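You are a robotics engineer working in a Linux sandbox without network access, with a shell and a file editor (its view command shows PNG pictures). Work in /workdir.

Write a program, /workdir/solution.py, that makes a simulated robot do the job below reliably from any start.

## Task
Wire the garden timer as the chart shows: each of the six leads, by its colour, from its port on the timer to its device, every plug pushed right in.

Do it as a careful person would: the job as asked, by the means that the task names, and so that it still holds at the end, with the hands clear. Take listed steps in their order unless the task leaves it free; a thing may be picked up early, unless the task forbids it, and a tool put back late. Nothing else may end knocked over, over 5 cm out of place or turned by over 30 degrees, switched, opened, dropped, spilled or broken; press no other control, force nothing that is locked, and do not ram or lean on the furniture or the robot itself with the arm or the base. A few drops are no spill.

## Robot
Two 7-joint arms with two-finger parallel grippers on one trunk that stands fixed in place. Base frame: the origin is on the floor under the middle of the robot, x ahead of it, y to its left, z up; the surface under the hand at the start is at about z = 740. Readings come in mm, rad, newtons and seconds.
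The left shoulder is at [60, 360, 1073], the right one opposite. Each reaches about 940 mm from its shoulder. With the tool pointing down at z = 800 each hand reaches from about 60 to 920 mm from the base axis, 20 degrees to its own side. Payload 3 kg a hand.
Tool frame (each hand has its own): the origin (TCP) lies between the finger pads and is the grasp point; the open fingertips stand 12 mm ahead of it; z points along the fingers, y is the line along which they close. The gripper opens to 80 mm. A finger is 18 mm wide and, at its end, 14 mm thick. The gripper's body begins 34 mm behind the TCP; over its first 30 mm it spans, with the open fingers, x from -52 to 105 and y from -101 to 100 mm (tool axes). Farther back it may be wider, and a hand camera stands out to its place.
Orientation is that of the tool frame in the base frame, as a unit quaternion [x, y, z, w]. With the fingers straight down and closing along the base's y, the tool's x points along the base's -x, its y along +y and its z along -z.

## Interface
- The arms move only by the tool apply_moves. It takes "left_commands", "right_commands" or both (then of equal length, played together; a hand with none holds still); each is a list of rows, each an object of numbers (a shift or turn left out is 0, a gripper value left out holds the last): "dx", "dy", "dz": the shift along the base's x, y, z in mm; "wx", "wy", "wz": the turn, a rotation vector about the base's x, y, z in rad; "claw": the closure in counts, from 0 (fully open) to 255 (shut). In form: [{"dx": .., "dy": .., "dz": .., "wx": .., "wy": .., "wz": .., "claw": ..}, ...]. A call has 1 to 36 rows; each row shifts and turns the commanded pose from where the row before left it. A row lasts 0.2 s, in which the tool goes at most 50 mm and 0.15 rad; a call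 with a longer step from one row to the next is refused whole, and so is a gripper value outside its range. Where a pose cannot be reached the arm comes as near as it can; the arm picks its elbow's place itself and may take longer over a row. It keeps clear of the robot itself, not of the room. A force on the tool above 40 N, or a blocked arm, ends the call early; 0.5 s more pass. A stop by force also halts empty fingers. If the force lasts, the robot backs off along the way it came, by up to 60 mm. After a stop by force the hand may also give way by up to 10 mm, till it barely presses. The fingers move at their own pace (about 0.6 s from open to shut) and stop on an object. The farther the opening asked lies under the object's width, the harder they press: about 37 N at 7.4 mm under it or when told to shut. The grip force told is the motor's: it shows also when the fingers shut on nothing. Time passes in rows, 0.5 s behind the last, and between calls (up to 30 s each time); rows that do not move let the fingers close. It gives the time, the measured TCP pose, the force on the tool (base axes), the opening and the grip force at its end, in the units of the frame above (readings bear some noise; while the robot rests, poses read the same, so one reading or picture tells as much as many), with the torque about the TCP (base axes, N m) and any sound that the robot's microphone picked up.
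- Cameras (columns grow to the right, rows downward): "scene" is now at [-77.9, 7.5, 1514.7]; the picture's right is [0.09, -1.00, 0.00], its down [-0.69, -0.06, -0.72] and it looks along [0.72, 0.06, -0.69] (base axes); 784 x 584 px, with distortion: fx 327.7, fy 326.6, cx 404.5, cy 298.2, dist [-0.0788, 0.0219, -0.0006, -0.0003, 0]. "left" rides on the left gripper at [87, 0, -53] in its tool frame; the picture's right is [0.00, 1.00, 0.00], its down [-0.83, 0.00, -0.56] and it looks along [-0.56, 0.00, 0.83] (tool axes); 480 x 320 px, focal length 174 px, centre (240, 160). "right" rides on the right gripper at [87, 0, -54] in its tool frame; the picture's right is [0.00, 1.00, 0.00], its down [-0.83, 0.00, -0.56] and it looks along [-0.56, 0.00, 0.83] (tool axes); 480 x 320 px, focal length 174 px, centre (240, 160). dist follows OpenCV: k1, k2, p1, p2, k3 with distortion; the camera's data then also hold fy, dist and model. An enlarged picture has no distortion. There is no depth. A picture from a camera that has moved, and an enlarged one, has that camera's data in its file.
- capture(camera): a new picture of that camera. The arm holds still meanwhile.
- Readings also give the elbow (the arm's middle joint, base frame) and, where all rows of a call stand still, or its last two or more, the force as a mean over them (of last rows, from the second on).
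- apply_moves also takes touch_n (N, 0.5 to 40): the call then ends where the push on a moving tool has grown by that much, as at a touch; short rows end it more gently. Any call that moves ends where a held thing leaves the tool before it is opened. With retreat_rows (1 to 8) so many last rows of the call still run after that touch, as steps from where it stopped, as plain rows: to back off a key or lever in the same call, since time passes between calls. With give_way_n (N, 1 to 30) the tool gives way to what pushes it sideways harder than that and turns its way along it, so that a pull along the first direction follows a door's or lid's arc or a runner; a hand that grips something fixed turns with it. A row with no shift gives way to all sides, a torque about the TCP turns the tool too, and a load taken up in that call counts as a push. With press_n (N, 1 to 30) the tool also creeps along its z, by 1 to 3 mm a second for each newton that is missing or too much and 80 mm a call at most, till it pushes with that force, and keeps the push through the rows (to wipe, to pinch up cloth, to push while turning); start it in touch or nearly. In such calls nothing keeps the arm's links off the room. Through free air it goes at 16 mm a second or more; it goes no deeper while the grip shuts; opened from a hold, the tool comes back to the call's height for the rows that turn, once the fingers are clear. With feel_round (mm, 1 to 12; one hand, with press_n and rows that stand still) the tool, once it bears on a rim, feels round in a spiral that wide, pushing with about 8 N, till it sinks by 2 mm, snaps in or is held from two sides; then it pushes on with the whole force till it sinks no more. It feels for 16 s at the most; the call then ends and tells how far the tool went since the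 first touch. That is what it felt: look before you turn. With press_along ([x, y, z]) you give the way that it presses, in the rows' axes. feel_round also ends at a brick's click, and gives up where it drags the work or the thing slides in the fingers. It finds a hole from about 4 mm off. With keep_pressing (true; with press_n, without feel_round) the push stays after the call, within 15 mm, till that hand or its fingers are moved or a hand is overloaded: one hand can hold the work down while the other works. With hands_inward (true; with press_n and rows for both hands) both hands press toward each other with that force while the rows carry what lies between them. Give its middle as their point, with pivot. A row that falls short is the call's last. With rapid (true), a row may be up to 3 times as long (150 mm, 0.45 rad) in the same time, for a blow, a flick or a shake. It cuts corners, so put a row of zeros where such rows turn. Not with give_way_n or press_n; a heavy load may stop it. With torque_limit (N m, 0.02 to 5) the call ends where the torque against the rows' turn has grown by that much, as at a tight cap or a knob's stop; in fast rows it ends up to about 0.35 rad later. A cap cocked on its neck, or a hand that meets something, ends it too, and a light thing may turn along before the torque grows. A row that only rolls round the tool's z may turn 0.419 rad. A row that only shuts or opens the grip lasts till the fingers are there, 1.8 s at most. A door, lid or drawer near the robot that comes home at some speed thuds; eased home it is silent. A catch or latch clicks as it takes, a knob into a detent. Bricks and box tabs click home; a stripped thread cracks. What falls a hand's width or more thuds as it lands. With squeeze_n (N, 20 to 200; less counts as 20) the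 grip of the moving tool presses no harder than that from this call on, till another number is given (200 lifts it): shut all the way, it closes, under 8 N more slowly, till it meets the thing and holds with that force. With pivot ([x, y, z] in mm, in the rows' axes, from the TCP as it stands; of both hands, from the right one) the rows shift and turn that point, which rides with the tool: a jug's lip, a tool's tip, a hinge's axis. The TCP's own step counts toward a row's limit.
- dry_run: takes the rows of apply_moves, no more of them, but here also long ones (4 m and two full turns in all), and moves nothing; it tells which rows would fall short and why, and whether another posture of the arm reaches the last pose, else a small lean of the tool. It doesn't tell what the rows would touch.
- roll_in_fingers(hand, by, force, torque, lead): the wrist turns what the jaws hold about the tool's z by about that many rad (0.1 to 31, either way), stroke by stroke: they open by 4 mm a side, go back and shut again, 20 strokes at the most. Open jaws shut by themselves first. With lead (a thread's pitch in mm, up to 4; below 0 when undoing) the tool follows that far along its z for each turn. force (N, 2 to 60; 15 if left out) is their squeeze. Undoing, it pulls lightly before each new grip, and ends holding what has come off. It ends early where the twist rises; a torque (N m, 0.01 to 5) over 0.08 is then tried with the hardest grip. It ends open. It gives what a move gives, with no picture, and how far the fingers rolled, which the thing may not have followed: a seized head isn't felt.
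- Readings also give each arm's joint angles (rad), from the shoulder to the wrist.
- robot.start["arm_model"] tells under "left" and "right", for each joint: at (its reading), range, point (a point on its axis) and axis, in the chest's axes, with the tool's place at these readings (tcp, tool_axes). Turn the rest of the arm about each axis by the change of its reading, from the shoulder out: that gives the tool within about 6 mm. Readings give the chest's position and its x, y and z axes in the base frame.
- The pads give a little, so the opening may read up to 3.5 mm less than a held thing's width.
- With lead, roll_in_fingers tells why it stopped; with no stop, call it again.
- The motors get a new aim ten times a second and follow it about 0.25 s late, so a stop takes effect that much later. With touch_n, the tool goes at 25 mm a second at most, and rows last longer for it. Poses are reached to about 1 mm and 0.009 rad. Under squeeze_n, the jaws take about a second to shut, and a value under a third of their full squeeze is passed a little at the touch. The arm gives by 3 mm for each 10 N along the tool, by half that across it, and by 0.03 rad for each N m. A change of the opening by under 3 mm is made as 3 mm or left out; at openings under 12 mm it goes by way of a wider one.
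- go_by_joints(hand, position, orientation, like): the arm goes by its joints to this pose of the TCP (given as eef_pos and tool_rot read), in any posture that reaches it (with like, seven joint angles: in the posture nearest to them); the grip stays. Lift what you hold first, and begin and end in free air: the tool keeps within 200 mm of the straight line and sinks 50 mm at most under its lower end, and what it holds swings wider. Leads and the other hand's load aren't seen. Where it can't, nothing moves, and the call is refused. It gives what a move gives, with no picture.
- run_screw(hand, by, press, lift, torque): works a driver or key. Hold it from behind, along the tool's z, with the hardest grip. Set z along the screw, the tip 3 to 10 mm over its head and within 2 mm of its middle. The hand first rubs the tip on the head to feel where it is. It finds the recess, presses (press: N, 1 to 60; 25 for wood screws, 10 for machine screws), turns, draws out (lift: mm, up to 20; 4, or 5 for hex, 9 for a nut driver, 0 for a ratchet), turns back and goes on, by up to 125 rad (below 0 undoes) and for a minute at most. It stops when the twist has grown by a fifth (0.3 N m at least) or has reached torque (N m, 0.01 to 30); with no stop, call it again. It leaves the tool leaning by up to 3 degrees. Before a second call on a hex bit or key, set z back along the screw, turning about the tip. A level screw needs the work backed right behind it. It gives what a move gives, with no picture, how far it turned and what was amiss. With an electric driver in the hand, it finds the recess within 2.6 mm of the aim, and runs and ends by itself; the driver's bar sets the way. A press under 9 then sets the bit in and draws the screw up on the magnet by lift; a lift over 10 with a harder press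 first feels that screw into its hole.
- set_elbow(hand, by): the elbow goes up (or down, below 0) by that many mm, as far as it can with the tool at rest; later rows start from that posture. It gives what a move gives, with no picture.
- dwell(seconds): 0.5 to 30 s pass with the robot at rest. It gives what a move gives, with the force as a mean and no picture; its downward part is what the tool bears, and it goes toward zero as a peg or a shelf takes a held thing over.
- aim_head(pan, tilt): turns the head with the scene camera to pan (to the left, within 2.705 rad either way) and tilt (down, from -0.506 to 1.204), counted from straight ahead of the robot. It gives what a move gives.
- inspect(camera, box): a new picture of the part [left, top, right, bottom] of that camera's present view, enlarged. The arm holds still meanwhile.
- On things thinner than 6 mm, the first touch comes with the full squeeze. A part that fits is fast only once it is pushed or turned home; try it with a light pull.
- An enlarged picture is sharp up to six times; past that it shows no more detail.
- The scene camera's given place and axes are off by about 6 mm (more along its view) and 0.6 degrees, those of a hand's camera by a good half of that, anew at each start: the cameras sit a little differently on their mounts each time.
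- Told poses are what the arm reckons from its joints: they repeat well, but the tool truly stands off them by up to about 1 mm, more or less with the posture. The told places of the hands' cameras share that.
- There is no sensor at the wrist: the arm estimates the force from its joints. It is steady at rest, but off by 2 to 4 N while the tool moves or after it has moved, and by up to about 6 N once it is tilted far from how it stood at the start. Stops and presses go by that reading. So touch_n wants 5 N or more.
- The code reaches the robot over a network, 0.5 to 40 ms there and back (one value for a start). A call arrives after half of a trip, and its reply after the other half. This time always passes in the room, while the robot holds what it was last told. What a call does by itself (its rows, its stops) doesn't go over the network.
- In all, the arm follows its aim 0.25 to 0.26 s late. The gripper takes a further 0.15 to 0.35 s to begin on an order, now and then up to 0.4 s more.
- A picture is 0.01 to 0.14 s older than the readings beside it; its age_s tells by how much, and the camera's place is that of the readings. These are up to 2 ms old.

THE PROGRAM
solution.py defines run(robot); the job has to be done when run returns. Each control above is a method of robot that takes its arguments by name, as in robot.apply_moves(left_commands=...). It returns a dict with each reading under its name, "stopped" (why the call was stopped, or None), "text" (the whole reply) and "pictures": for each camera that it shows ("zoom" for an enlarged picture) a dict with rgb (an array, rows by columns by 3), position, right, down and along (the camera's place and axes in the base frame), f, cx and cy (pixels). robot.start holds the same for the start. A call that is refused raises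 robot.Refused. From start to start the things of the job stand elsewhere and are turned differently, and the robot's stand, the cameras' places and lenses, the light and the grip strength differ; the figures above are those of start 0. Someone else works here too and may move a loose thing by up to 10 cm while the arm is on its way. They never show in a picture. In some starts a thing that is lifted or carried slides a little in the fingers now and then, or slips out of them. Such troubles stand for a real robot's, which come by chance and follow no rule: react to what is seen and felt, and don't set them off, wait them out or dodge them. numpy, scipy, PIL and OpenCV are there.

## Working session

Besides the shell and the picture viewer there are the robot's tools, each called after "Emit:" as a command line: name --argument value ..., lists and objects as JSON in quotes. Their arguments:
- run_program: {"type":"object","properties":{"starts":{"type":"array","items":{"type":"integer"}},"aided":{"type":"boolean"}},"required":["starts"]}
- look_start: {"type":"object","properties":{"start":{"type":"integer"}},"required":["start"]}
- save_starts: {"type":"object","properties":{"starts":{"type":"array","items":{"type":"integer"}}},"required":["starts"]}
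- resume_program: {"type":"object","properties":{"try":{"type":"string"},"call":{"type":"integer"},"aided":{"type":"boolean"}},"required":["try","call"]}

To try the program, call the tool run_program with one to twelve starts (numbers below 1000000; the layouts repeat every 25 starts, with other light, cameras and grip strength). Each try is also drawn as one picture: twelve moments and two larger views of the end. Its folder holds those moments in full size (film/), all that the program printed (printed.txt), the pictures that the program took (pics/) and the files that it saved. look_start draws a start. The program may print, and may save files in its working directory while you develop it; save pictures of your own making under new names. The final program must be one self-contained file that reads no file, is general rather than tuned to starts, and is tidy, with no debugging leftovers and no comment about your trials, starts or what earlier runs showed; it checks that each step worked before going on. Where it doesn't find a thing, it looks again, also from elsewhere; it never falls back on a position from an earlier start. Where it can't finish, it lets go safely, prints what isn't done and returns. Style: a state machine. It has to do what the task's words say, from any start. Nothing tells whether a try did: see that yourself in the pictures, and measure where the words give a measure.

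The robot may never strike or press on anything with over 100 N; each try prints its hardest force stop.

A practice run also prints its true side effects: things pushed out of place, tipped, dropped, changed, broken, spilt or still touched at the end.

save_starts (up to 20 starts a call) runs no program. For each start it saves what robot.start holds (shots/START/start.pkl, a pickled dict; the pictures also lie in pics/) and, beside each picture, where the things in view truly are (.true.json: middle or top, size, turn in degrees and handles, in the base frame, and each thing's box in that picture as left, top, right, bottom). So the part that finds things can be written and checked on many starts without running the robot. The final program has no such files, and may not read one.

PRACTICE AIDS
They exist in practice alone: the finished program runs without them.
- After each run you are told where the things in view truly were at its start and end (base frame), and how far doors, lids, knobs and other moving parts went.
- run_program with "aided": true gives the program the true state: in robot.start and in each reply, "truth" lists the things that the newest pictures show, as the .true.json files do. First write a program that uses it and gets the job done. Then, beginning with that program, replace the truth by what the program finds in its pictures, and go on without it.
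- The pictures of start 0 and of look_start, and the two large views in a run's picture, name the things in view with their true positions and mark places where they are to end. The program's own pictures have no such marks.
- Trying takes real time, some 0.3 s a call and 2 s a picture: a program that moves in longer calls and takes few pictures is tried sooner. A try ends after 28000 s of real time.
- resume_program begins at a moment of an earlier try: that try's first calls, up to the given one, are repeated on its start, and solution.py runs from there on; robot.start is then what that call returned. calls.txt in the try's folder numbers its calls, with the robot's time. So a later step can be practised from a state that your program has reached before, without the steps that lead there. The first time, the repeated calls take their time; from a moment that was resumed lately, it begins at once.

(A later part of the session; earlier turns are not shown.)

```bash
cd /workdir/dev; sed -n 1,400p p4.py
```

```text
# ---------------------------------------------------------------- the job

# A step: the plug to move, if it is seen; its socket, or None to lay out the whole lead; and the cable's spots
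# if that is to be pinched instead of the plug.
Step = namedtuple('Step', 'cost colour plug socket grip spots')
Failure = namedtuple('Failure', 'place by_cable')
# A lead that was just let go, the hand's way down to that place, and how often the hand has gone back there.
Release = namedtuple('Release', 'colour way tries', defaults=(0,))
# How the hands look at the sockets: yaw, tilt, distance and height.
SOCKET_VIEWS = ((0, 15, 170, 200), (30, 20, 110, 110), (0, 35, 130, 120), (-30, 20, 110, 110), (0, 0, 75, 130))
# Where the hands look at the table from, the usual place first: x in the board's frame, y from the robot's middle.
LOOKOUTS = ((-75.0, 310.0), (-140.0, 190.0), (-140.0, 430.0), (-30.0, 240.0))
LOOKOUT_Z, CLEAR_Z = 280.0, 130.0
CARRY_X, CARRY_Z = -100.0, 72.0
EDGE_STRIP = 85.0  # the slack of a lead that is being wired can push another off the table from this far
STRETCHED = 400.0  # with its plugs this far apart a lead has little slack, and no pull yet
ENTER_N, HOME_N, SNAG_N = 21.0, 30.0, 11.0
# The steps, sideways and up, of a hand that rocks a plug; a pushing hand sinks, so they go mostly up.
ROCKING = np.repeat([(0, 0, 1.5), (0, 0, -1.5), (0, 1.5, 0), (0, -1.5, 0), (0, 1.5, 0), (0, 0, -1.5), (0, 0, 1.5)],
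                    (4, 3, 2, 4, 2, 2, 2), axis=0)
# The way of a hand that lays a hanging cable down: toward the plugs' place and up, as shares of the whole.
LAYING = ((1, 1), (0.9, 0.75), (0.45, 0.46), (0, 0.02))
MAX_ROUNDS, MAX_PUSHES = 120, 6


class Wiring:
    """The job as a state machine: each state is a method that returns the next one."""

    def __init__(self, robot):
        self.rig = Rig(robot)
        self.head_aims = [(0.0, 0.75), (0.3, 0.65), (-0.3, 0.65), (0.0, 0.55)]
        self.sightings, self.top, self.table = [], None, None
        self.plugged = {}  # socket: how far its plug is seen to stand out; infinite if that isn't seen
        self.pressed = {}  # socket: these readings since its plug was last pressed home
        self.waiting = {}  # hand: the lead that it laid at its side of the table last
        self.loose, self.covers, self.failures = {}, {}, {colour: [] for colour in COLOURS}
        self.laid_out, self.tries = Counter(), Counter()
        self.step = self.hand = self.hold = self.released = self.last_colour = None
        self.wary, self.face = False, 0.0
        self.rounds = self.pushes = self.setbacks = self.blind_rounds = 0

    def run(self):
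        state = self.find_board
        while state:
            try:
                state = state()
            except (Setback, self.rig.robot.Refused) as why:
                print(f'{state.__name__}: {why}')
                self.setbacks += 1
                state = self.slip_free if isinstance(why, Stuck) and self.released else self.recover
                if self.setbacks > MAX_ROUNDS:
                    state = self.give_up if self.setbacks == MAX_ROUNDS + 1 else None
        undone = [f'{COLOUR_OF[socket]} to {socket}' for socket in SOCKETS if not self.is_home(socket)]
        print('Not done: ' + ', '.join(undone) if undone else 'All twelve plugs are right in.')

    def is_home(self, socket):
        """A plug is to be seen in, and no farther out than at first; a hidden one is to be felt in a second time."""
        if socket not in self.pressed:
            return False
        out, again = self.plugged[socket], self.tries[socket]
        if out == np.inf:
            return again > 0
        return out < min(np.median(self.pressed[socket][:3]) + 1.0 + 0.6 * again, 0.5)

    def sight(self, camera, points):
        view = self.rig.look(camera, points)
        return Sight(view, self.top, (*self.rig.tool(camera), self.rig.gap(camera)) if camera in SIDE else None)

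    # ------------------------------------------------------------ looking

    def sighting(self, camera, picture, doubt):
        return camera, picture, find_holes(self.rig.view(camera, picture), doubt)

    def find_board(self):
        """Finds the row of sockets with the head's camera."""
        rig = self.rig
        rig.frame, rig.fix = Frame(), {camera: np.zeros(7) for camera in rig.fix}
        rig.move_both({hand: [rig.parked(hand)] for hand in SIDE})
        views = {y: rig.look('scene', box_corners((650, 950), (y - 230, y + 230), (SOCKET_Z,))) for y in (-330, 0, 330)}
        rig.frame = match_board(np.vstack([dark_dots(view, np.arange(620.0, 980.0), np.arange(y - 200.0, y + 200.0))
                                           for y, view in views.items()]))
        self.sightings = [self.sighting('scene', view.picture, (10, 10)) for view in views.values()]
        return self.calibrate

    def calibrate(self):
        """Looks at the sockets with both hands, to place the board and to correct all three cameras."""
        rig, sightings = self.rig, self.sightings
        for number, (yaw, tilt, distance, z) in enumerate(SOCKET_VIEWS):
            rig.move_both({hand: [pose([0, 200 * side, z] - distance * direction(yaw), yaw, tilt)]
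                           for hand, side in SIDE.items()})
            shots = [(hand, rig.look(hand, box_corners((0,), np.multiply(span, side), (25, 70))).picture)
                     for hand, side in SIDE.items() for span in ((0, 190), (150, 345))]
            if number == 0:
                rig.frame = recentred(rig.frame, [rig.view(*shot) for shot in shots])
            sightings += [self.sighting(*shot, (12, 14)) for shot in shots]
        for doubt in (None, (8, 8), (4, 4)):
            if doubt:
                sightings = [self.sighting(camera, picture, doubt) for camera, picture, _ in sightings]
            seen = Counter(camera for camera, _, found in sightings for _ in found)
            if seen['scene'] < 8 or min(seen[hand] for hand in SIDE) < 16:
                raise Setback('a camera sees too few sockets')
            sound = adjust(rig, sightings)
        if not sound:
            raise Setback('the cameras disagree about the sockets')
        self.go_to_lookouts()
        parts = [('scene', -510), ('scene', 0), ('scene', 510), ('left', 510), ('right', -510)]
        self.top = table_top([rig.look(camera, box_corners((-350, -20), (y - 260, y + 260), (0,)))
                              for camera, y in parts])
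        return self.survey

    def clear_above(self, hand):
        here = self.rig.pose(hand)
        return raised(here, max(0, CLEAR_Z - here[2]))

    def go_to_lookouts(self, number=0):
        rig, ways = self.rig, {}
        x, y = LOOKOUTS[number % len(LOOKOUTS)]
        for hand, side in SIDE.items():
            ways[hand] = [self.clear_above(hand), pose((x, side * y - rig.frame.origin[1], LOOKOUT_Z), 0, -8)]
        rig.move_both(ways, gap=80, **({'touch_n': SNAG_N} if self.wary else {}))
        self.wary = False
        for hand in SIDE:
            rig.spread_elbow(hand)

    def survey(self):
        """Maps the table with all three cameras: which plugs are in, and where the others lie."""
        self.rounds += 1
        self.go_to_lookouts()
        self.check_sockets()
        if self.blind_rounds:
            self.go_to_lookouts(self.blind_rounds)
        depth, width = (self.top.front - 10, 30), min(self.top.half_width, 590)
        sights = [self.sight('scene', box_corners(depth, (y - 200, y + 200), (0,))) for y in (-385, 0, 385)]
        for hand, side in SIDE.items():
            for span in ((-250, 60), (-10, 300), (250, 590)):
                sights.append(self.sight(hand, box_corners(depth, np.multiply(span, side), (0,))))
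        self.table = TableMap(sights, (self.top.front, -width), (30, width))
        self.loose = {colour: self.table.plugs(colour, self.plugged) for colour in filter(self.empty_sockets, COLOURS)}
        if self.released and self.released.colour in self.loose and self.table.cells(self.released.colour).sum() < 1000:
            raise Stuck(f"the {self.released.colour} lead isn't seen where it was let go")
        self.released = None
        return self.choose

    def empty_sockets(self, colour):
        return [socket for socket in CHART[colour] if socket not in self.plugged]

    def check_sockets(self):
        """Notes for each socket with a plug in it how far that still stands out."""
        rig, names = self.rig, list(SOCKETS)
        for group in (names[:2], names[2:4], names[4:8], names[8:10], names[10:]):
            group = [socket for socket in group if socket in self.plugged]
            if not group:
                continue
            hand = min(SIDE, key=lambda own: abs(rig.pose(own)[1] - SOCKETS[group[0]]))
            span = SOCKETS[group[0]] + 25, SOCKETS[group[-1]] - 25
            sight = self.sight(hand, box_corners((-80, 10), span, (SOCKET_Z,)))
            empty = [names[index] for index, _ in find_holes(sight.view, (2, 2))]
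            for socket in group:
                score, out = seen_in_socket([sight], COLOUR_OF[socket], SOCKETS[socket])
                if socket in empty or (score < 0.3 and socket not in self.pressed):
                    print(f'No plug is seen in {socket}.')
                    del self.plugged[socket]
                    self.pressed.pop(socket, None)
                elif score < 0.3:
                    self.plugged[socket] = np.inf
                elif score > 0.6:
                    self.plugged[socket] = out
                    self.pressed.get(socket, []).append(out)

    # ------------------------------------------------------------ deciding

    def choose(self):
        """Picks the plug to move next, and how."""
        doubtful = [socket for socket in self.plugged if not self.is_home(socket) and self.tries[socket] < MAX_PUSHES]
        if not (doubtful or self.loose) or self.rounds > MAX_ROUNDS:
            return self.finish
        self.pushes = 0
        for socket in sorted(doubtful, key=lambda name: self.tries[name]):
            if not self.loose or 1.0 < self.plugged[socket] < np.inf and self.tries[socket] < 2:
                return self.plan_second_push(socket)
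        self.covers = {colour: self.table.lying_on(colour) for colour in self.loose}
        steps = next(filter(None, self.offers()), None)
        if steps is None:
            self.blind_rounds += 1
            raise Setback('no plug or cable can be gripped')
        self.step = min(steps, key=lambda step: step.cost)
        self.hand, self.blind_rounds = self.step.grip.hand, 0
        self.tries[self.step.colour] += 1
        if self.step.socket:
            self.last_colour = self.step.colour
        return self.approach

    def offers(self):
        """Lists of steps, the preferred first. Before a lead is wired, the most urgent lead of each side
        is laid at that end of the table if there is room; one that can't be is wired from where it lies."""
        heads = {}
        if not (self.last_colour in self.loose and self.begun(self.last_colour)):
            for colour in sorted(self.loose, key=self.urgency, reverse=True):
                hand = self.side_of(colour)
                waits = self.begun(colour) or self.loose_leads_on(colour) or self.side_is_taken(hand, colour)
                if not waits and self.tries[colour] < 3:
                    heads.setdefault(hand, colour)
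        for colour in heads.values():
            yield [step for step in self.bend_steps(colour, 0.0) if step.cost < BLOCKED]
        for colour in [*heads.values(), *sorted(self.loose, key=self.turn_of)]:
            empty = self.empty_sockets(colour)
            yield self.first_steps(colour) if len(empty) == 2 else self.last_steps(colour, empty[0])

    def begun(self, colour):
        return self.laid_out[colour] > 0 or len(self.empty_sockets(colour)) == 1

    def side_of(self, colour):
        return 'left' if self.table.middle_of(colour)[1] > 0 else 'right'

    def side_is_taken(self, hand, colour):
        return self.waiting.get(hand) in set(self.loose) - {colour}

    def lies_on(self, upper, lower):
        return self.covers[lower][upper] > max(1, self.covers[upper][lower])

    def loose_leads_on(self, colour):
        return sum(self.lies_on(other, colour) for other in self.loose)

    def urgency(self, colour):
        """Leads by the table's edge rank above 0; of the others, wired leads would cover those by the board most.
        A lead is as urgent as any that it lies on."""
        ranks = []
        for lead in self.loose:
            if lead == colour or self.lies_on(colour, lead) and not self.begun(lead):
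                x = self.table.middle_of(lead)[0]
                front = min([x] + [plug.centre[0] for plug in self.loose[lead]])
                ranks.append(-front if front < self.top.front + EDGE_STRIP else x)
        return max(ranks)

    def turn_of(self, colour):
        """A lead that is begun is finished, unless it keeps failing. Of two such, one that stays on its side goes
        first, else the one whose side is needed more. Of the others, the topmost goes first."""
        hand = self.side_of(colour)
        if not self.begun(colour):
            return self.tries[colour] // 8, 1, self.loose_leads_on(colour), -self.urgency(colour)
        crosses = SIDE[hand] * SOCKETS[CHART[colour][1]] < 0
        queue = [other for other in self.loose if not self.begun(other) and self.side_of(other) == hand]
        need = max(map(self.urgency, queue), default=-np.inf)
        return self.tries[colour] // 8, 0, colour != self.last_colour, crosses, -need

    def path_from(self, colour, centre, heading):
        return self.table.trace(colour, centre + TAIL_END * direction(heading), heading + 180)

    def bend_steps(self, colour, cost):
        """A whole lead is pinched about its middle."""
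        paths = [self.path_from(colour, plug.centre, plug.heading) for plug in self.loose[colour]]
        spots = [spot for path in paths for spot in bend_spots(path)] or bend_spots(self.table.longest_stretch(colour))
        return self.with_best_grip(Step(cost, colour, None, None, None, spots))

    def first_steps(self, colour):
        """A lead that lies free is taken by a plug; any other is drawn out by its bend and laid at the side."""
        plugs, fetched = self.loose[colour], self.laid_out[colour]
        ways = [[found for socket in CHART[colour] for found in
                 self.with_best_grip(Step(self.detour(plug, socket), colour, plug, socket, None, None))]
                for plug in plugs]
        hardest = max(min((step.grip.cost for step in own), default=9) for own in ways) if len(plugs) == 2 else 9
        covered = max(self.covers[colour].values(), default=0) > min(fetched, 1)
        hindrance = 10 if covered else 0 if fetched else 3 * np.clip(hardest - 4, 0, 3)
        steps = [step._replace(cost=step.cost + hindrance) for own in ways for step in own]
        for plug in plugs if fetched else ():
            socket = min(CHART[colour], key=lambda name: self.detour(plug, name))
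            spots = end_spots(self.path_from(colour, plug.centre, plug.heading), True)
            steps += self.with_best_grip(Step(BLOCKED + hindrance, colour, plug, socket, None, spots))
        return steps + self.bend_steps(colour, 5 + 5 * fetched)

    def last_steps(self, colour, socket):
        """The second plug is taken by its body, or else fetched by its cable."""
        steps = []
        for plug in self.loose[colour]:
            step = Step(0.0, colour, plug, socket, None, None)
            spots = end_spots(self.path_from(colour, plug.centre, plug.heading), True)
            steps += self.with_best_grip(step)
            steps += self.with_best_grip(step._replace(cost=BLOCKED, spots=spots))
        spots = end_spots(self.path_from(colour, seat(partner(socket)), 0.0), False)
        return steps + self.with_best_grip(Step(BLOCKED + RELAY, colour, None, socket, None, spots))

    def detour(self, plug, socket):
        """The cost of the way to a socket. Seen from the lead's bend, neither plug is to cross the other's cable;
        and the other plug is to be dragged little."""
        y, other_y = SOCKETS[socket], SOCKETS[partner(socket)]
        cost = abs(y - plug.centre[1]) / 600
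        for twin in self.loose[plug.colour]:
            if twin is not plug:
                bend = (plug.centre + twin.centre) / 2 - 115 * (direction(plug.heading) + direction(twin.heading))
                bend[0] = min(bend[0], CARRY_X)
                own, other, own_seat, other_seat = (bearing(place - bend) for place in (
                    plug.centre, twin.centre, seat(socket), seat(partner(socket))))
                cost += (wrap(own - other) > 0) != (own_seat > other)
                cost += (own_seat > other) != (own_seat > other_seat)
                cost += 4 * (abs(y - twin.centre[1]) > max(abs(other_y - twin.centre[1]), 420))
        return cost

    def with_best_grip(self, step, near=None):
        """The step with its best grip, in a list that is empty if there is none.
        A step that is planned anew on a nearer map keeps its hand and the side that it comes from."""
        table = near or self.table
        by_cable = step.spots is not None
        if by_cable:
            grips = cable_grips(self.rig, table, step.colour, step.spots, self.plugged)
        else:
            grips = plug_grips(self.rig, table, step.plug, step.socket, self.plugged)
        if near:
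            grips = [grip for grip in grips if grip.hand == self.hand and abs(grip.pose[3] - step.grip.pose[3]) < 100]
        failed = [failure.place for failure in self.failures[step.colour] if failure.by_cable == by_cable]
        steps = []
        for grip in grips:
            setbacks = sum(5.5 if np.linalg.norm(grip.pose[:2] - place[:2]) < 18 else 1.5 for place in failed)
            crowding = 5 * (step.socket is None and self.side_is_taken(grip.hand, step.colour))
            steps.append(step._replace(grip=grip, cost=step.cost + grip.cost + setbacks + crowding))
        for found in sorted(steps, key=lambda step: step.cost):
            if step.socket or side_spot(self.rig, self.top, found.grip.hand, found.grip.hold) is not None:
                return [found]
        return []

    def plan_second_push(self, socket):
        self.tries[socket] += 1
        others = set(self.plugged) - {socket}
        for hand in sorted(SIDE, key=lambda own: np.linalg.norm(self.rig.shoulder(own) - seat(socket))):
            roll = seating_roll(self.rig, hand, USUAL_HOLD, socket, others)
            if roll is not None:
                back = np.clip(np.nan_to_num(self.plugged[socket], posinf=0) - 1, 0, 4)
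                target = shifted(at_tail(socket, USUAL_HOLD.lean, roll), (-back, 0, 0))
                grip = Grip(0.0, hand, target, 18, USUAL_HOLD)
                self.hand, self.step = hand, Step(0.0, COLOUR_OF[socket], None, socket, grip, None)
                return self.reach_tail
        raise Setback(f'no hand reaches {socket}')

    # ------------------------------------------------------------ taking a plug

    def approach(self):
        """Looks at the place from three sides on the way down, and plans the grip anew on what that shows."""
        rig, hand, step = self.rig, self.hand, self.step
        target = step.grip.pose
        place = (target[:3] if step.spots else step.plug.centre) * [1, 1, 0]
        aside = 55 * SIDE[hand] * direction(target[3] + 90)
        stops = [pose(place + aside + [0, 0, 160], target[3], 6), pose(place - aside + [0, 0, 150], target[3], 6),
                 pose(backed_off(target, 85)[:3], *target[3:5])]
        sights = []
        for stop in stops:
            rig.move_both({hand: [stop], OTHER[hand]: [rig.parked(OTHER[hand])]}, gap=step.grip.opening)
            sights.append(self.sight(hand, place + box_corners((-55, 55), (-55, 55), (0, 15))))
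        near = TableMap(sights, place[:2] - 65, place[:2] + 65)
        near.confirm_with(self.table)
        if step.spots:
            step = step._replace(spots=self.spots_again(near, place))
        else:
            plug = near.plug_near(step.colour, step.plug.centre)
            if plug.score < 0.55 or np.linalg.norm(plug.centre - step.plug.centre) > 12:
                raise Setback(f"the {step.colour} plug isn't seen where it was")
            step = step._replace(plug=plug)
        again = self.with_best_grip(step, near)
        patience = max(BLOCKED + RELAY, step.grip.cost + 2) + 3 * len(self.failures[step.colour])
        if not again or again[0].grip.cost > patience:
            raise Setback(f'the fingers have no room at the {step.colour} lead')
        self.step = again[0]
        return self.take

    def spots_again(self, near, place):
        """The cable's spots around a place, as the nearer map shows them."""
        spots, cells = [], near.cells(self.step.colour)
        for spot in self.step.spots:
            line = spot.point + np.arange(-7.0, 7.1)[:, None] * direction(spot.heading + 90)[:2]
            hits = near.at(cells, line) > 0
            if hits.any() and np.linalg.norm(spot.point - place[:2]) < 35:
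                spots.append(spot._replace(point=line[hits].mean(axis=0)))
        if not spots:
            raise Setback(f"the {self.step.colour} cable isn't seen where it was")
        return spots

    def take(self):
        """Lowers the open fingers till they touch, or to just over a neighbouring cable, and shuts them."""
        rig, hand, step = self.rig, self.hand, self.step
        target = step.grip.pose
        rig.move(hand, backed_off(target, 70), gap=step.grip.opening)
        rig.move(hand, backed_off(target, 45), step=12)
        if rig.miss(hand, backed_off(target, 45)) > 4:
            raise Setback(f"the {hand} hand doesn't reach the {step.colour} lead")
        lowest = backed_off(target, 0 if step.grip.shallow else -2.5)
        rig.move(hand, backed_off(target, 12), lowest, step=(2.5, 1.3), touch_n=6)
        short = (rig.pose(hand) - target) @ (backed_off(target, 1) - target)
        if short > (7 if step.spots else 6):
            raise Setback(f'the fingers met something beside the {step.colour} lead')
        if step.grip.bite - short < FIRM_BITE - 0.5:
            self.step = step._replace(grip=step.grip._replace(direct=False))
        self.hold = step.grip.hold if step.spots else hold_of(step.plug, rig.pose(hand))
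        rig.set_gap(hand, 0)
        self.check_grip()
        if not step.spots:
            return self.lift
        self.wary = step.socket is not None
        return self.haul_in if step.socket and np.linalg.norm(self.hold.offset) > 170 else self.draw_out

    def check_grip(self):
```

```bash
cd /workdir/dev; sed -n 400,660p p4.py
```

```text
    def check_grip(self):
        gap = self.rig.gap(self.hand)
        least, most = (7.5, 11.6) if not self.step.spots else (0.5, 6.5) if self.step.socket else (0.5, 4.2)
        if not least < gap < most:
            self.hold = None
            raise Setback(f'the fingers stand {gap:.1f} mm apart on the {self.step.colour} lead')

    def carry(self, *targets, limit=SNAG_N):
        stopped = self.rig.move(self.hand, *targets, step=5, touch_n=limit)
        self.check_grip()
        if stopped:
            raise Setback(f'the {self.step.colour} lead was held up')

    def arc_to(self, target):
        """A long way with a plug goes high, so that its cable doesn't sweep other leads over the table.
        If the other end is plugged in, the way bends round that and keeps the slack in the air."""
        here, anchor = self.rig.pose(self.hand), partner(self.step.socket)
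        travel = np.linalg.norm(target[:2] - here[:2])
        if anchor not in self.plugged:
            return raised(0.6 * here + 0.4 * target, np.clip(travel / 2 - 100, 0, 120)), target
        way = np.linspace(here, target, 6)[1:]
        spans = np.linalg.norm(way[:, :2] - seat(anchor)[:2], axis=1)
        rises = np.sqrt(np.clip(STRETCHED ** 2 - spans ** 2, 0, min(travel, 220) ** 2))
        way[:, 2] = np.maximum(way[:, 2], SOCKET_Z + rises)
        return *way, target

    def lift(self):
        """Draws the plug up and back, away from the board, and sees that no other lead comes with it."""
        plug, here = self.step.plug, self.rig.pose(self.hand)
        back = -8 * direction(plug.heading) * (abs(plug.heading) < 100)
        above = [min(plug.centre[0] + back[0], CARRY_X), plug.centre[1] + back[1], CARRY_Z]
        caught = self.at_fingertips(set(COLOURS) - {plug.colour})
        for target in shifted(backed_off(here, 22), back), holding(self.hold, above, here[3] - self.hold.turn):
            self.carry(target)
            caught = caught and self.at_fingertips(caught)
        if caught:
            raise Setback(f'the {min(caught)} lead comes up with the {plug.colour} plug')
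        return self.bring if self.step.grip.direct else self.lay_down

    def at_fingertips(self, colours):
        tcp, axes = self.rig.tool(self.hand)
        sight = self.sight(self.hand, tcp + box_corners((-20, 40), (-35, 35), (0, 30)) @ axes.T)
        return colours & leads_at_fingertips(sight, tcp, axes)

    def draw_out(self):
        """Pulls the pinched cable away from its plugs: out from under what lies on it, and over what is in its way."""
        here, whole, top = self.rig.pose(self.hand), self.step.socket is None, self.top
        end = shifted(here, -direction(here[3] - self.hold.turn) * (130 if whole else 50))
        end[:2] = np.clip(end[:2], (top.front + 50, 45 - top.half_width), (CARRY_X - 20, top.half_width - 45))
        fingers = plane(range(-24, 25, 2), range(-24, 25, 2), 0).reshape(-1, 1, 3)
        rise = max(10, self.table.highest(np.linspace(here[:3], end[:3], 30) + fingers, self.step.colour) + 6)
        self.carry(raised(here, rise), raised(end, max(rise, 90 if whole else 45)))
        return self.lay_out

    def haul_in(self):
        """Lifts the cable over the socket that holds it, which draws a far or hanging plug in before the board."""
        here, length, y = self.rig.pose(self.hand), np.linalg.norm(self.hold.offset), SOCKETS[partner(self.step.socket)]
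        height = min(length, SOCKET_Z + CABLE_LENGTH - length)
        aside = y + 110 * np.sign(SOCKETS[self.step.socket] - y)
        self.carry(raised(here, 10), pose((-50, y, height), *here[3:]), pose((-125, aside, 100), *here[3:]))
        return self.let_go

    def lay_out(self):
        """Lifts the cable till its plugs hang free, and lays it down straight, the plugs first."""
        hand, step, hold = self.hand, self.step, self.hold
        target = self.clear_spot() if step.socket else side_spot(self.rig, self.top, hand, hold)
        length, here = np.linalg.norm(hold.offset), self.rig.pose(hand)
        reach, hang = (length if step.socket else -50 - target[0]) * direction(target[3] - hold.turn), 1.1 * length + 25
        way = [raised(shifted(target, ahead * reach), up * hang) for ahead, up in LAYING]
        self.carry(raised((3 * here + way[0]) / 4, 0.6 * (way[0][2] - here[2])), *way)
        self.released = Release(step.colour, way)
        if step.socket is None:
            self.waiting[hand] = step.colour
            self.laid_out[step.colour] += 1
            self.failures[step.colour].clear()
        return self.let_go

    def clear_spot(self):
        colour, socket = self.step.colour, self.step.socket
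        avoid = [failure.place for failure in self.failures[colour]]
        avoid += [plug.centre for plug in self.loose.get(colour, ())]
        target = free_spot(self.rig, self.table, self.top, colour, self.hand, self.hold, socket, self.plugged, avoid)
        if target is None:
            raise Setback(f'there is no clear spot for the {colour} plug')
        return target

    def lay_down(self):
        """Lays the plug on a clear spot, to take it anew from there."""
        target = self.clear_spot()
        self.carry(*self.arc_to(raised(target, 60)))
        self.rig.move(self.hand, raised(target, 14), raised(target, 2), step=(5, 1.5), touch_n=7)
        return self.let_go

    def let_go(self):
        """Opens the fingers and lifts them; from a cable they open wide, for it springs up onto their ledges."""
        rig, hand, here = self.rig, self.hand, self.rig.pose(self.hand)
        pinching = self.step.spots and rig.gap(hand) < 7
        rig.set_gap(hand, np.clip(2 * (-here[0] - 34), 20, 80) if pinching else 20)
        if not self.released:
            self.released = Release(self.step.colour, [pose((min(here[0], CARRY_X), here[1], 45), *here[3:5])])
        self.step = self.hold = None
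        rig.move(hand, backed_off(here, 45), step=10)
        return self.survey

    # ------------------------------------------------------------ plugging in

    def bring(self):
        """Carries the plug to before its socket."""
        self.carry(*self.arc_to(holding(self.hold, [CARRY_X, SOCKETS[self.step.socket], CARRY_Z - 6])))
        self.face = PIN_END - HALF_BODY
        return self.aim

    def aim(self):
        """Sets the pin before the hole; after a miss it feels for the hole."""
        rig, hand, socket = self.rig, self.hand, self.step.socket
        roll = seating_roll(rig, hand, self.hold, socket, self.plugged)
        if roll is None:
            return self.lay_down
        before = holding(self.hold, seat(socket, self.face + 4), roll=roll)
        if not self.pushes:
            self.carry(shifted(before, (-14, 0, 18)), shifted(before, (-6, 0, 0)))
        rig.move(hand, before, step=3)
        if self.pushes:
            along = [float(part) for part in rig.frame.axes[:, 0]]
            rig.play({hand: [rig.row()] * 10}, press_n=20, press_along=along, feel_round=4 if self.pushes == 1 else 7)
        return self.insert

    def press(self, force, last_x, sure_x):
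        """Pushes toward the board up to this force, and eases off; gives how far the hand got, and its push.
        Short of sure_x the hand also rocks under the load, which frees a pin that is canted in its hole."""
        rig, hand, rocked = self.rig, self.hand, False
        for _ in range(10):
            x, push = rig.pose(hand)[0], -rig.force(hand)[0]
            if x > last_x or push > force and (rocked or x > sure_x):
                break
            if push > force:
                rocked = True
                rig.play({hand: [rig.row(step) for step in ROCKING] + [rig.row()]})
            else:
                rig.shift(hand, [np.clip((force + 3 - push) / STIFFNESS, 1, 7), 0, 0], step=2, rest=2)
        rig.shift(hand, rig.force(hand) * [0.85, 0.4, 0.4] / STIFFNESS, step=3, rest=1)
        return x, push

    def insert(self):
        """Pushes the pin into the hole, and feels and sees whether it went in."""
        rig, hand, socket = self.rig, self.hand, self.step.socket
        self.pushes += 1
        home_x = holding(self.hold, seat(socket))[0]
        x, push = self.press(ENTER_N, home_x + 5, home_x)
        self.check_grip()
        out = home_x - x
        sight = self.sight(hand, seat(socket) + box_corners((-45, 25), (-25, 25), (0,)))
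        score, seen_out = seen_in_socket([sight], self.step.colour, SOCKETS[socket])
        felt_in = push > 12 and out < self.face - 3.5
        if seen_out < (7 if felt_in else 2.5) if score > 0.7 else felt_in:
            rig.set_gap(hand, 18)
            self.hold = None
            rig.move(hand, at_tail(socket, *rig.pose(hand)[4:]), step=8)
            return self.press_home
        self.face = out
        self.carry(shifted(rig.pose(hand), (-12 if out > 0 else out - 22, 0, 0)), limit=HOME_N + 5)
        if out > 0 and self.pushes < 3:
            return self.aim
        print(f"The {self.step.colour} plug doesn't go into {socket}; it is taken anew.")
        self.note_failure()
        self.carry(holding(self.hold, [CARRY_X, SOCKETS[socket], CARRY_Z - 6]))
        return self.lay_down

    def reach_tail(self):
        """Lowers the fingers behind a plug that stands out of its socket."""
        rig, hand, grip = self.rig, self.hand, self.step.grip
        rig.move_both({hand: [backed_off(grip.pose, 70)], OTHER[hand]: [rig.parked(OTHER[hand])]}, gap=grip.opening)
        if rig.move(hand, grip.pose, step=4, touch_n=8):
            raise Setback(f'the fingers met something beside {self.step.socket}')
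        return self.press_home

    def press_home(self):
        """Shuts the fingers behind the plug's body, where they can't slip, and pushes it right in."""
        rig, hand, socket = self.rig, self.hand, self.step.socket
        self.plugged[socket] = np.inf
        self.pressed.pop(socket, None)
        rig.set_gap(hand, 0)
        if rig.gap(hand) < 0.5:
            del self.plugged[socket]
        if not 3.5 < rig.gap(hand) < 11.6:
            raise Setback(f'the fingers stand {rig.gap(hand):.1f} mm apart behind {socket}')
        if self.press(HOME_N, at_tail(socket, *rig.pose(hand)[4:])[0] + 16, np.inf)[1] < HOME_N - 6:
            raise Setback(f'the fingers slip on the plug in {socket}')
        self.pressed[socket] = []
        if self.pushes:
            self.tries[self.step.colour] = 0
            self.failures[self.step.colour].clear()
        return self.let_go

    # ------------------------------------------------------------ setbacks and the end

    def note_failure(self):
        self.failures[self.step.colour].append(Failure(self.step.grip.pose[:3], self.step.spots is not None))

    def recover(self):
        """Sets down what the hand holds, and goes back to looking."""
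        if self.top is None:
            if not self.head_aims:
                return self.finish
            self.rig.aim_head(*self.head_aims.pop(0))
            return self.find_board
        if self.step is None:
            return self.survey
        self.note_failure()
        self.wary = True
        self.set_down()
        if self.pushes:
            self.plugged[self.step.socket] = np.inf
        return self.let_go

    def set_down(self):
        if self.hold is not None:
            rig, hand, self.hold = self.rig, self.hand, None
            rig.move(hand, shifted(rig.pose(hand), (min(0, CARRY_X - rig.pose(hand)[0]), 0, 0)), step=4, touch_n=7)
            self.sink()

    def sink(self):
        """Lowers the hand till it is just over the table, or touches something."""
        here = self.rig.pose(self.hand)
        way = [raised(here, -drop) for drop in np.arange(0, max(1, here[2] - 16), 4)]
        clear = np.cumprod(headroom(np.array(way), self.plugged) > 2).sum()
        self.rig.move(self.hand, way[max(0, clear - 1)], step=4, touch_n=7)

    def slip_free(self):
        """A cable may have caught on a finger: lays it down once more, and draws the fingers away from it."""
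        rig, hand, way = self.rig, self.hand, self.released.way
        self.wary = True
        self.released = self.released._replace(tries=self.released.tries + 1) if self.released.tries < 2 else None
        if not rig.move(hand, *way, gap=14, step=5, touch_n=SNAG_N):
            self.sink()
        rig.set_gap(hand, 80)
        rig.move(hand, raised(rig.pose(hand), 60), step=5, touch_n=SNAG_N)
        return self.survey

    def give_up(self):
        """Lets go safely when the setbacks don't end."""
        if self.step is not None:
            self.set_down()
            self.let_go()
        return self.finish

    def finish(self):
        """Takes both hands clear."""
        self.rig.move_both({hand: [self.clear_above(hand), self.rig.parked(hand)] for hand in SIDE})


def run(robot):
    Wiring(robot).run()
```

```bash
cd /workdir/dev; cat p2.py
```

```text
# ---------------------------------------------------------------- seeing the leads

Plug = namedtuple('Plug', 'colour centre heading pitch score')
TableTop = namedtuple('TableTop', 'front half_width')
HUES = {'red': (335, 18), 'yellow': (36, 72), 'green': (85, 175), 'blue': (190, 260)}
UNSEEN, OFF_TABLE, GLARE = 255, 128, 64


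def bit(colour):
    return 1 << COLOURS.index(colour)


GREYS = bit('black') | bit('white')  # these tell only against the table
BLINDING = {'black': OFF_TABLE, 'white': OFF_TABLE | GLARE}


def finger_solids(gap):
    """The corners of the convex parts of both fingers, in the tool's frame."""
    tip = box_corners((-9, 9), (gap / 2, gap / 2 + 14), (-6, 12))
    arm = np.vstack([box_corners((-9, 9), (gap / 2 + 8, gap / 2 + 14), (-6,)),
                     box_corners((-11, 11), (gap / 2 + 10, gap / 2 + 26), (-22, -36))])
    return [solid * [1, side, 1] for solid in (tip, arm) for side in (1, -1)]


def hand_mask(view, tcp, axes, gap, margin):
    """Where a hand camera's picture shows the hand itself."""
    mask = np.zeros(view.rgb.shape[:2], np.uint8)
    for solid in finger_solids(gap) + [box_corners((-52, 22), (-100, 100), (-34, -50))]:
        outline = cv2.convexHull(np.clip(view.project(tcp + solid @ axes.T), -4000, 4000).astype(np.int32))
        cv2.fillConvexPoly(mask, outline, 1)
    return cv2.dilate(mask, disc(max(1, int(margin * view.f / view.depth(tcp))))) > 0


def table_points(view):
    """The point of the table's plane behind each pixel."""
    uv = np.stack(np.meshgrid(*map(np.arange, view.size)), axis=-1)
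    rays = (np.dstack([(uv - view.centre) / view.f, np.ones(uv.shape[:2])]) @ view.axes.T).astype(np.float32)
    return view.position + rays * (view.position[2] / np.maximum(-rays[..., 2:], 0.02))


def without_thin_things(light, usable, radius):
    """A dark and a light estimate of a grey picture without the things that are narrower than a disc."""
    def closed(image):
        return cv2.erode(np.where(usable, cv2.dilate(np.where(usable, image, -9), disc(radius)), 9), disc(radius))

    return closed(-closed(-light)), -closed(-closed(light))


def ground_colour(rgb, on_table, scale):
    """The bare table's colour at each pixel, with the shadows on it; scale is in pixels for a millimetre."""
    size = rgb.shape[1::-1]
    small_size = (size[0] // 4, size[1] // 4)
    small = cv2.resize(rgb, small_size, interpolation=cv2.INTER_AREA)
    usable = cv2.resize(on_table.astype(np.float32), small_size, interpolation=cv2.INTER_AREA) > 0.99
    overall = np.median(small[usable] if usable.sum() > 50 else small.reshape(-1, 3), axis=0)
    ground = np.broadcast_to(overall, small.shape)
    for width, band in ((2.5, 0.35), (1.4, 0.22), (1.0, 0.16), (1.0, 0.13)):
        ratio = np.log(small / ground)
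        weight = (usable & (np.abs(ratio.mean(axis=2)) < band) & (np.ptp(ratio, axis=2) < 0.16)).astype(np.float32)
        spread = min(width * 11 * scale / 4, 25)
        total = cv2.GaussianBlur(small * weight[..., None], (0, 0), spread) + 0.01 * ground
        ground = total / (cv2.GaussianBlur(weight, (0, 0), spread)[..., None] + 0.01)
    light = np.log(small.max(axis=2) / ground.max(axis=2)).astype(np.float32)
    darkest, lightest = without_thin_things(light, usable & (np.ptp(ratio, axis=2) < 0.5), round(13 * scale / 4))
    ground = ground * np.exp(np.clip(np.clip(0, darkest, lightest), -2, 1) * usable)[..., None]
    return cv2.resize(ground.astype(np.float32), size, interpolation=cv2.INTER_LINEAR)


class Sight:
    """A view sorted pixel by pixel: a bit for each lead's colour, one where the table isn't behind,
    and one where the table is too bright for a white lead to show."""

    def __init__(self, view, top, hand=None):
        self.view = view
        self.hand = np.zeros(view.rgb.shape[:2], bool) if hand is None else hand_mask(view, *hand, margin=1.2)
        points = table_points(view)
        x, y = points[..., 0], points[..., 1]
        on_table = (x > top.front + 2) & ((x < -13) | (np.abs(y) > 400) & (x < 40)) & (np.abs(y) < top.half_width - 4)
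        on_table &= ~self.hand
        middle = points[tuple(view.size[::-1] // 2)]
        self.scale = view.f / min(np.linalg.norm(middle - view.position), 2.5 * view.position[2])
        rgb = cv2.GaussianBlur(view.rgb.astype(np.float32), (0, 0), 0.7) + 4
        ground = ground_colour(rgb, on_table, self.scale)
        hue, saturation, value = cv2.split(cv2.cvtColor(rgb / ground, cv2.COLOR_RGB2HSV))
        excess, room = (rgb / ground).mean(axis=2) - 1, (259 / ground).mean(axis=2) - 1
        vivid = (saturation > np.clip(0.14 + 0.8 * room, 0.16, 0.36)) & (value > 0.5)
        self.masks = {colour: vivid & ((hue - low) % 360 < (high - low) % 360) for colour, (low, high) in HUES.items()}
        self.masks['white'] = (saturation < 0.2) & (excess > np.clip(0.6 * room, 0.045, 0.2))
        self.masks['black'] = (saturation < 0.36) & (value < 0.57)
        bits = sum(mask.astype(np.uint8) * np.uint8(bit(colour)) for colour, mask in self.masks.items())
        wide = widened(bits, max(1, round(0.6 * self.scale)))
        wide |= widened(bits & np.uint8(GREYS), round(1 + 0.8 * self.scale))
        both = np.array([bits, wide], np.uint8) | np.uint8(GLARE) * (room < 0.075)
        both = np.where(on_table, both, both & ~np.uint8(GREYS) | np.uint8(OFF_TABLE))
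        self.exact, self.bits = np.where(self.hand, np.uint8(UNSEEN), both)
        self.soft = {}

    def likeness(self, colour):
        if colour not in self.soft:
            mask = self.masks[colour].astype(np.float32)
            if colour in ('black', 'white'):
                mask[self.hand] = 0.5 if colour == 'black' else mask[self.hand]
            self.soft[colour] = cv2.GaussianBlur(mask, (0, 0), max(0.8, 0.45 * self.scale))
        return self.soft[colour]


def leads_at_fingertips(sight, tcp, axes):
    """The leads that a hand's camera sees run in between the fingertips, as thick as they would look there."""
    grid = tcp + plane(np.arange(9, 25, 0.5), np.arange(-10, 10.1, 0.5), 11) @ axes.T
    seen = set()
    for colour, mask in sight.masks.items():
        patch = sight.view.sample(grid, np.uint8(mask & ~sight.hand))[0]
        if cv2.morphologyEx(patch, cv2.MORPH_OPEN, disc(2)).sum() > 80:
            seen.add(colour)
    return seen


def widened(bits, radius):
    return sum(cv2.dilate(bits & np.uint8(bit(colour)), disc(radius)) for colour in COLOURS)


def bulky(layer):
    """Where a layer of the map is as wide as a plug."""
    return cv2.morphologyEx(np.minimum(layer, 1), cv2.MORPH_OPEN, disc(5))


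def plug_outline():
    """Points on a plug's outline: along the axis, across it, toward the eye; and the way out at each."""
    points = []
    for side in (1, -1):
        points += [(along, side * RADIUS, 0, 0, side, 0) for along in np.linspace(-14.5, 14, 8)]
        points += [(along, side * width, 0, 0, side, 0) for along, width in ((-20, 3.6), (-23, 3.3), (-25.5, 3.05))]
        points += [(along, side * 2.0, 0, 0, side, 0) for along in (-30, -34)]
        for end, angles in ((1, (8, 22, 36, 50, 64)), (-1, (48, 58, 68))):
            for across, up in zip(np.sin(np.radians(angles)), np.cos(np.radians(angles))):
                points.append((end * HALF_BODY, side * RADIUS * across, RADIUS * up, end, side * across / 2, up / 2))
    return np.array(points)


OUTLINE = plug_outline()
REAR_OUTLINE = OUTLINE[(OUTLINE[:, 0] < -9) & (OUTLINE[:, 0] > -31)]


def outline_scores(sights, colour, poses, band, outline=OUTLINE):
    """How well plugs at these poses (x, y, z, heading, pitch) fill the colour's outline in the sights."""
    centre, axis = poses[:, None, :3], direction(poses[:, 3], poses[:, 4]).T[:, None]
    scores, weights = np.zeros(len(poses)), np.zeros(len(poses))
    for sight in sights:
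        eye = sight.view.position - centre
        ahead = (eye * axis).sum(axis=2, keepdims=True)
        toward = eye - ahead * axis
        toward = toward / np.linalg.norm(toward, axis=2, keepdims=True)
        across = np.cross(axis, toward)
        bulge = toward * np.sign(outline[:, 3:4]) * np.sign(outline[:, :1] - ahead)
        rim = centre + outline[:, :1] * axis + outline[:, 1:2] * across + outline[:, 2:3] * bulge
        out = outline[:, 3:4] * axis + outline[:, 4:5] * across + outline[:, 5:] * bulge
        inner, shown = sight.view.sample(rim - min(band, 2.0) * out, sight.likeness(colour))
        outer, also = sight.view.sample(rim + band * out, sight.likeness(colour))
        seen = shown & also
        scores += ((inner - outer) * seen).sum(axis=1)
        weights += np.maximum(seen.sum(axis=1), 0.8 * len(outline) * (seen[:1].mean() > 0.3))
    return scores / np.maximum(weights, 1)


def fit_plug(sights, guess, spread, bands=(2.5, 1.2)):
    """The plug near the guess; spread is the doubt along, across, up, in heading and in pitch."""
    axes = Frame(yaw=guess.heading).axes
    first = np.array([*guess.centre, guess.heading, guess.pitch])
    spread, rng = np.array(spread, float), np.random.default_rng(0)

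    def poses(steps):
        shifts = steps * spread
        return first + np.column_stack([shifts[:, :3] @ axes.T, shifts[:, 3:]])

    mean, cloud = np.zeros(5), np.eye(5)
    for band in bands:
        for _ in range(5):
            steps = mean + np.vstack([np.zeros(5), rng.normal(size=(300, 5)) @ np.linalg.cholesky(cloud).T])
            merit = outline_scores(sights, guess.colour, poses(steps), band) - 0.012 * (steps ** 2).sum(axis=1)
            best = steps[np.argsort(-merit)[:24]]
            cloud = (best - mean).T @ (best - mean) / len(best) + 1e-4 * np.eye(5)
            mean = best.mean(axis=0)
    found = poses(mean[None])
    score = outline_scores(sights, guess.colour, found, 2.0)[0]
    x, y, z, heading, pitch = found[0]
    return Plug(guess.colour, np.array([x, y, max(z, RADIUS)]), wrap(heading), pitch, score)


def seen_in_socket(sights, colour, y):
    """How clearly the sights show a plug of this colour in the socket at y, and how far it stands out."""
    outs = np.arange(-5.0, 11.1, 0.25)
    poses = np.array([[-HALF_BODY - out, y + side, SOCKET_Z, 0, 0] for out in outs for side in (-1, -0.5, 0, 0.5, 1)])
    scores = outline_scores(sights, colour, poses, 1.5, REAR_OUTLINE).reshape(len(outs), -1).max(axis=1)
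    return scores.max(), np.average(outs, weights=np.maximum(scores - scores.max() + 0.08, 0))


class TableMap:
    """What lies before the board, level by level: the cells that the cameras agree to see in a lead's colour."""
    LEVELS = np.array([2.0, 6.0, 10.0, 14.0, 18.0, 23.0, 28.0, 33.0, 38.0, 43.0, 48.0, 53.0])

    def __init__(self, sights, low, high):
        self.sights, self.low = sights, np.array(low, float)
        self.shape = tuple(np.round(np.subtract(high, low)).astype(int))
        eyes = {}
        for sight in sights:
            first = next(other for other in sights if np.linalg.norm(other.view.position - sight.view.position) < 5)
            eyes.setdefault(first, []).append(sight)
        self.pictures = [np.bitwise_and.reduce([self.slice(sight.view, sight.exact, 4.0) for sight in eye])
                         for eye in eyes.values()]
        self.layers, self.solid = np.zeros((2, len(self.LEVELS), *self.shape), np.uint8)
        self.grid = self.low + np.moveaxis(np.indices(self.shape), 0, -1)
        board = fixed_height(self.grid, ())
        for index, level in enumerate(self.LEVELS):
            slices = np.array([np.bitwise_and.reduce([self.slice(sight.view, sight.bits, level) for sight in eye])
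                               for eye in eyes.values()])
            self.layers[index] = self.solid[index] = self.agreed(slices, level) * (board < level)
            if index >= 2:
                lying = np.array([self.lying_behind(eye[0].view.position, level) for eye in eyes.values()])
                self.solid[index] &= np.bitwise_or.reduce(np.where(slices == UNSEEN, 0, slices) & ~lying)
        shaded = cv2.dilate(np.bitwise_or.reduce(self.solid[:3]) & ~np.uint8(bit('black')), disc(4)) > 0
        self.solid[:2, shaded] &= ~np.uint8(bit('black'))
        self.solid[2] |= self.solid[1] * bulky(self.solid[1])

    @staticmethod
    def agreed(slices, level):
        """A cell has a colour if two eyes see that there and none sees past the cell."""
        layer = np.zeros(slices.shape[1:], np.uint8)
        for colour in COLOURS:
            blind = (slices == UNSEEN) | (slices & BLINDING.get(colour, 0) > 0)
            seen = (slices & bit(colour) > 0) & ~blind
            needed = np.clip((~blind).sum(axis=0), 1 if level < 8 else 2, 2)
            covered = blind | (slices & ~np.uint8(OFF_TABLE | GLARE) > 0)
            layer[(seen.sum(axis=0) >= needed) & covered.all(axis=0)] |= bit(colour)
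        return layer

    def lying_behind(self, eye, level):
        """The leads on the table that an eye sees through each cell of a level: they explain its colour there."""
        behind = np.zeros(self.shape, np.uint8)
        plug_tops = [self.layers[2] * bulky(self.layers[2])] if level > 10 else []
        for low, layer in zip(self.LEVELS, [*self.layers[:2], *plug_tops]):
            stretch = (eye[2] - low) / (eye[2] - level)
            warp = np.column_stack([stretch * np.eye(2), ((eye[:2] - self.low) * (1 - stretch))[::-1]])
            behind |= cv2.warpAffine(layer, warp, self.shape[::-1], flags=cv2.INTER_NEAREST | cv2.WARP_INVERSE_MAP)
        return widened(behind, 2)

    def slice(self, view, bits, level):
        lens = np.array([[view.f, 0, view.centre[0]], [0, view.f, view.centre[1]], [0, 0, 1]])
        onto = np.column_stack([[0, 1, 0], [1, 0, 0], np.append(self.low, level) - view.position])
        return cv2.warpPerspective(bits, lens @ view.axes.T @ onto, self.shape[::-1],
                                   flags=cv2.INTER_NEAREST | cv2.WARP_INVERSE_MAP, borderValue=UNSEEN)

    def at(self, image, points, outside=0):
        cells = np.round(points[..., :2] - self.low).astype(int)
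        inside = np.all((cells >= 0) & (cells < self.shape), axis=-1)
        cells = np.clip(cells, 0, np.array(self.shape) - 1)
        return np.where(inside, image[..., cells[..., 0], cells[..., 1]], outside)

    def confirm_with(self, other):
        """Drops what a map from other eyes doesn't show nearby: shadows and false depths."""
        seen = other.at(other.solid, self.grid, UNSEEN)
        for index, layer in enumerate(self.solid):
            layer &= widened(np.bitwise_or.reduce(seen[max(0, index - 2):index + 3]), 6)

    def cells(self, colour):
        return np.any(self.solid & bit(colour), axis=0)

    def middle_of(self, colour):
        cells = np.argwhere(self.cells(colour))
        return self.low + (np.median(cells, axis=0) if len(cells) else np.divide(self.shape, 2))

    def highest(self, points, but):
        """The level of the highest lead over these points, leaving out the one of this colour."""
        others = self.at(self.solid, points.reshape(-1, 3)) & ~np.uint8(bit(but))
        return self.LEVELS[np.count_nonzero(others, axis=1) > 10].max(initial=0)

    def lying_on(self, colour):
        """The leads that lie across this one: they cut its picture into pieces."""
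        around = cv2.dilate(self.cells(colour).astype(np.uint8), disc(4)) > 0
        votes = Counter()
        for bits in self.pictures:
            own = cv2.morphologyEx(np.uint8(around & (bits & bit(colour) > 0)), cv2.MORPH_OPEN, np.ones((2, 2)))
            _, pieces, stats, _ = cv2.connectedComponentsWithStats(own)
            pieces = np.where(stats[pieces, cv2.CC_STAT_AREA] > 40, pieces, 0).astype(np.uint16)
            first, last = cv2.erode(pieces - 1, disc(7)) + 1, cv2.dilate(pieces, disc(7))
            count, gaps = cv2.connectedComponents(np.uint8(first != last))
            across = set()
            for gap in range(1, count):
                filling = bits[(gaps == gap) & (pieces == 0) & (bits != UNSEEN)]
                area, other = max((np.count_nonzero(filling & bit(name)), name) for name in COLOURS if name != colour)
                if area > 0.25 * len(filling):
                    across.add(other)
            votes.update(across)
        return votes

    def plugs(self, colour, plugged):
        """The plugs of one colour that aren't in a socket, the clearest first."""
        seats = [seat(socket) for socket in CHART[colour] if socket in plugged]
        seeds = []
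        for level, layer in zip(self.LEVELS[1:9], self.layers[1:9]):
            bulk = cv2.GaussianBlur((layer & bit(colour) > 0).astype(np.float32), (0, 0), 5)
            peaks = np.argwhere((bulk > 0.58) & (bulk == cv2.dilate(bulk, disc(6))))
            seeds += [(bulk[tuple(cell)] - level / 150, np.append(self.low + cell, level)) for cell in peaks]
        places = []
        for _, point in sorted(seeds, key=lambda seed: -seed[0]):
            if len(places) < 8 and all(np.linalg.norm(point - place) > 16 for place in places):
                places.append(point)
        found = []
        for plug in sorted((self.plug_near(colour, place) for place in places), key=lambda plug: -plug.score):
            seated = any(np.linalg.norm(plug.centre - place) < 22 for place in seats)
            if plug.score > 0.5 and not seated and not any(overlap(plug, other) for other in found):
                flat = plug._replace(centre=np.append(plug.centre[:2], RADIUS), pitch=0.0)
                found.append(flat if plug.centre[2] < 8.5 else plug)
        return found[:2 - len(seats)]

    def plug_near(self, colour, point):
        sights = [sight for sight in self.sights if sight.view.sample(point[None, None])[1].all()]
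        poses = np.array([[*point + along * direction(heading), heading, 0]
                          for heading in range(0, 360, 10) for along in range(-12, 13, 4)])
        best = poses[outline_scores(sights, colour, poses, 3.0).argmax()]
        return fit_plug(sights, Plug(colour, best[:3], best[3], 0.0, 0.0), (3, 2.5, 2, 7, 3 if point[2] < 12 else 10))

    def trace(self, colour, start, heading):
        """Follows a cable from a point on; gives x, y and heading at every 5 mm of it."""
        own = cv2.GaussianBlur(self.cells(colour).astype(np.float32), (0, 0), 1.5)
        crossed = np.any(self.solid, axis=0) & ~self.cells(colour)
        gain = own + 0.3 * crossed - 0.4
        turns = np.arange(-24.0, 25.0, 6.0)
        paths, merits = np.array([[[*start[:2], heading]]]), np.zeros(1)
        best, best_merit = paths[0], 0.0
        for _ in range(int(CABLE_LENGTH / 5) - 2):
            headings = (paths[:, -1, 2:] + turns).ravel()
            ends = np.repeat(paths[:, -1, :2], len(turns), axis=0) + 5 * direction(headings, 0 * headings).T[:, :2]
            merits = (merits[:, None] - (turns / 45) ** 2).ravel() + self.at(gain, ends, -0.4)
            order = np.argsort(-merits)
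            coarse = np.round(np.column_stack([ends / 2, headings / 10]))
            _, distinct = np.unique(coarse[order], axis=0, return_index=True)
            kept = order[np.sort(distinct)[:80]]
            steps = np.column_stack([ends, headings])[kept]
            paths, merits = np.concatenate([paths[kept // len(turns)], steps[:, None]], axis=1), merits[kept]
            if merits[0] > best_merit:
                best, best_merit = paths[0], merits[0]
            if merits[0] < best_merit - 3:
                break
        return best

    def longest_stretch(self, colour):
        """A piece of a lead that is traced without a plug to begin from."""
        cells = np.argwhere(cv2.erode(self.cells(colour).astype(np.uint8), disc(1)))
        seeds = cells[len(cells) // 6::max(1, len(cells) // 3)] + self.low
        paths = [self.trace(colour, seed, heading) for seed in seeds for heading in range(0, 360, 45)]
        return max(paths, key=len, default=np.zeros((0, 3)))

    def height(self, colour, point):
        """The height of a lead where it passes over a point; None if it doesn't."""
        weights = (self.at(self.solid, np.append(point[:2], 0) + plane((-1, 0, 1), (-1, 0, 1), 0)) & bit(colour) > 0)
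        weights = weights.sum(axis=(1, 2))
        if not weights.any():
            return None
        run = np.convolve(weights, [1, 1, 1], 'same').argmax()
        near = np.abs(np.arange(len(weights)) - run) <= 2
        return np.average(self.LEVELS[near], weights=weights[near])


def overlap(plug, other):
    offset = other.centre - plug.centre
    axis = direction(plug.heading, plug.pitch)
    return np.linalg.norm(offset - np.clip(offset @ axis, -28, 22) * axis) < 9


def first_edge(views, grid):
    """The first row of a grid on the table at which the colour steps all along the row; None if there is none."""
    steps = []
    for view in views:
        rgb, shown = view.sample(grid)
        light = np.log(rgb.astype(np.float32) + 4)
        steps.append(np.where(shown[5:] & shown[:-5], np.abs(light[5:] - light[:-5]).mean(axis=2), 0))
    steps = np.percentile(np.max(steps, axis=0), 25, axis=1)
    if steps.max() < 0.07:
        return None
    first = np.argmax(steps > 0.07)
    return grid[first + steps[first:first + 6].argmax() + 2, 0]


def table_top(views):
    """Where the table ends before the board, and at the nearer of its sides."""
    front = first_edge(views, plane(np.arange(-150, -350, -1), np.arange(-450, 451, 3), 0))
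    if front is None:
        raise Setback("the table's front edge isn't seen")
    xs = np.arange(front[0] + 10, -20, 2)
    ends = [first_edge(views, plane(xs, side * np.arange(520, 760), 0).swapaxes(0, 1)) for side in (1, -1)]
    widths = [abs(end[1]) for end in ends if end is not None]
    if not widths:
        raise Setback("the table's ends aren't seen")
    return TableTop(float(front[0]), float(min(widths)))
```

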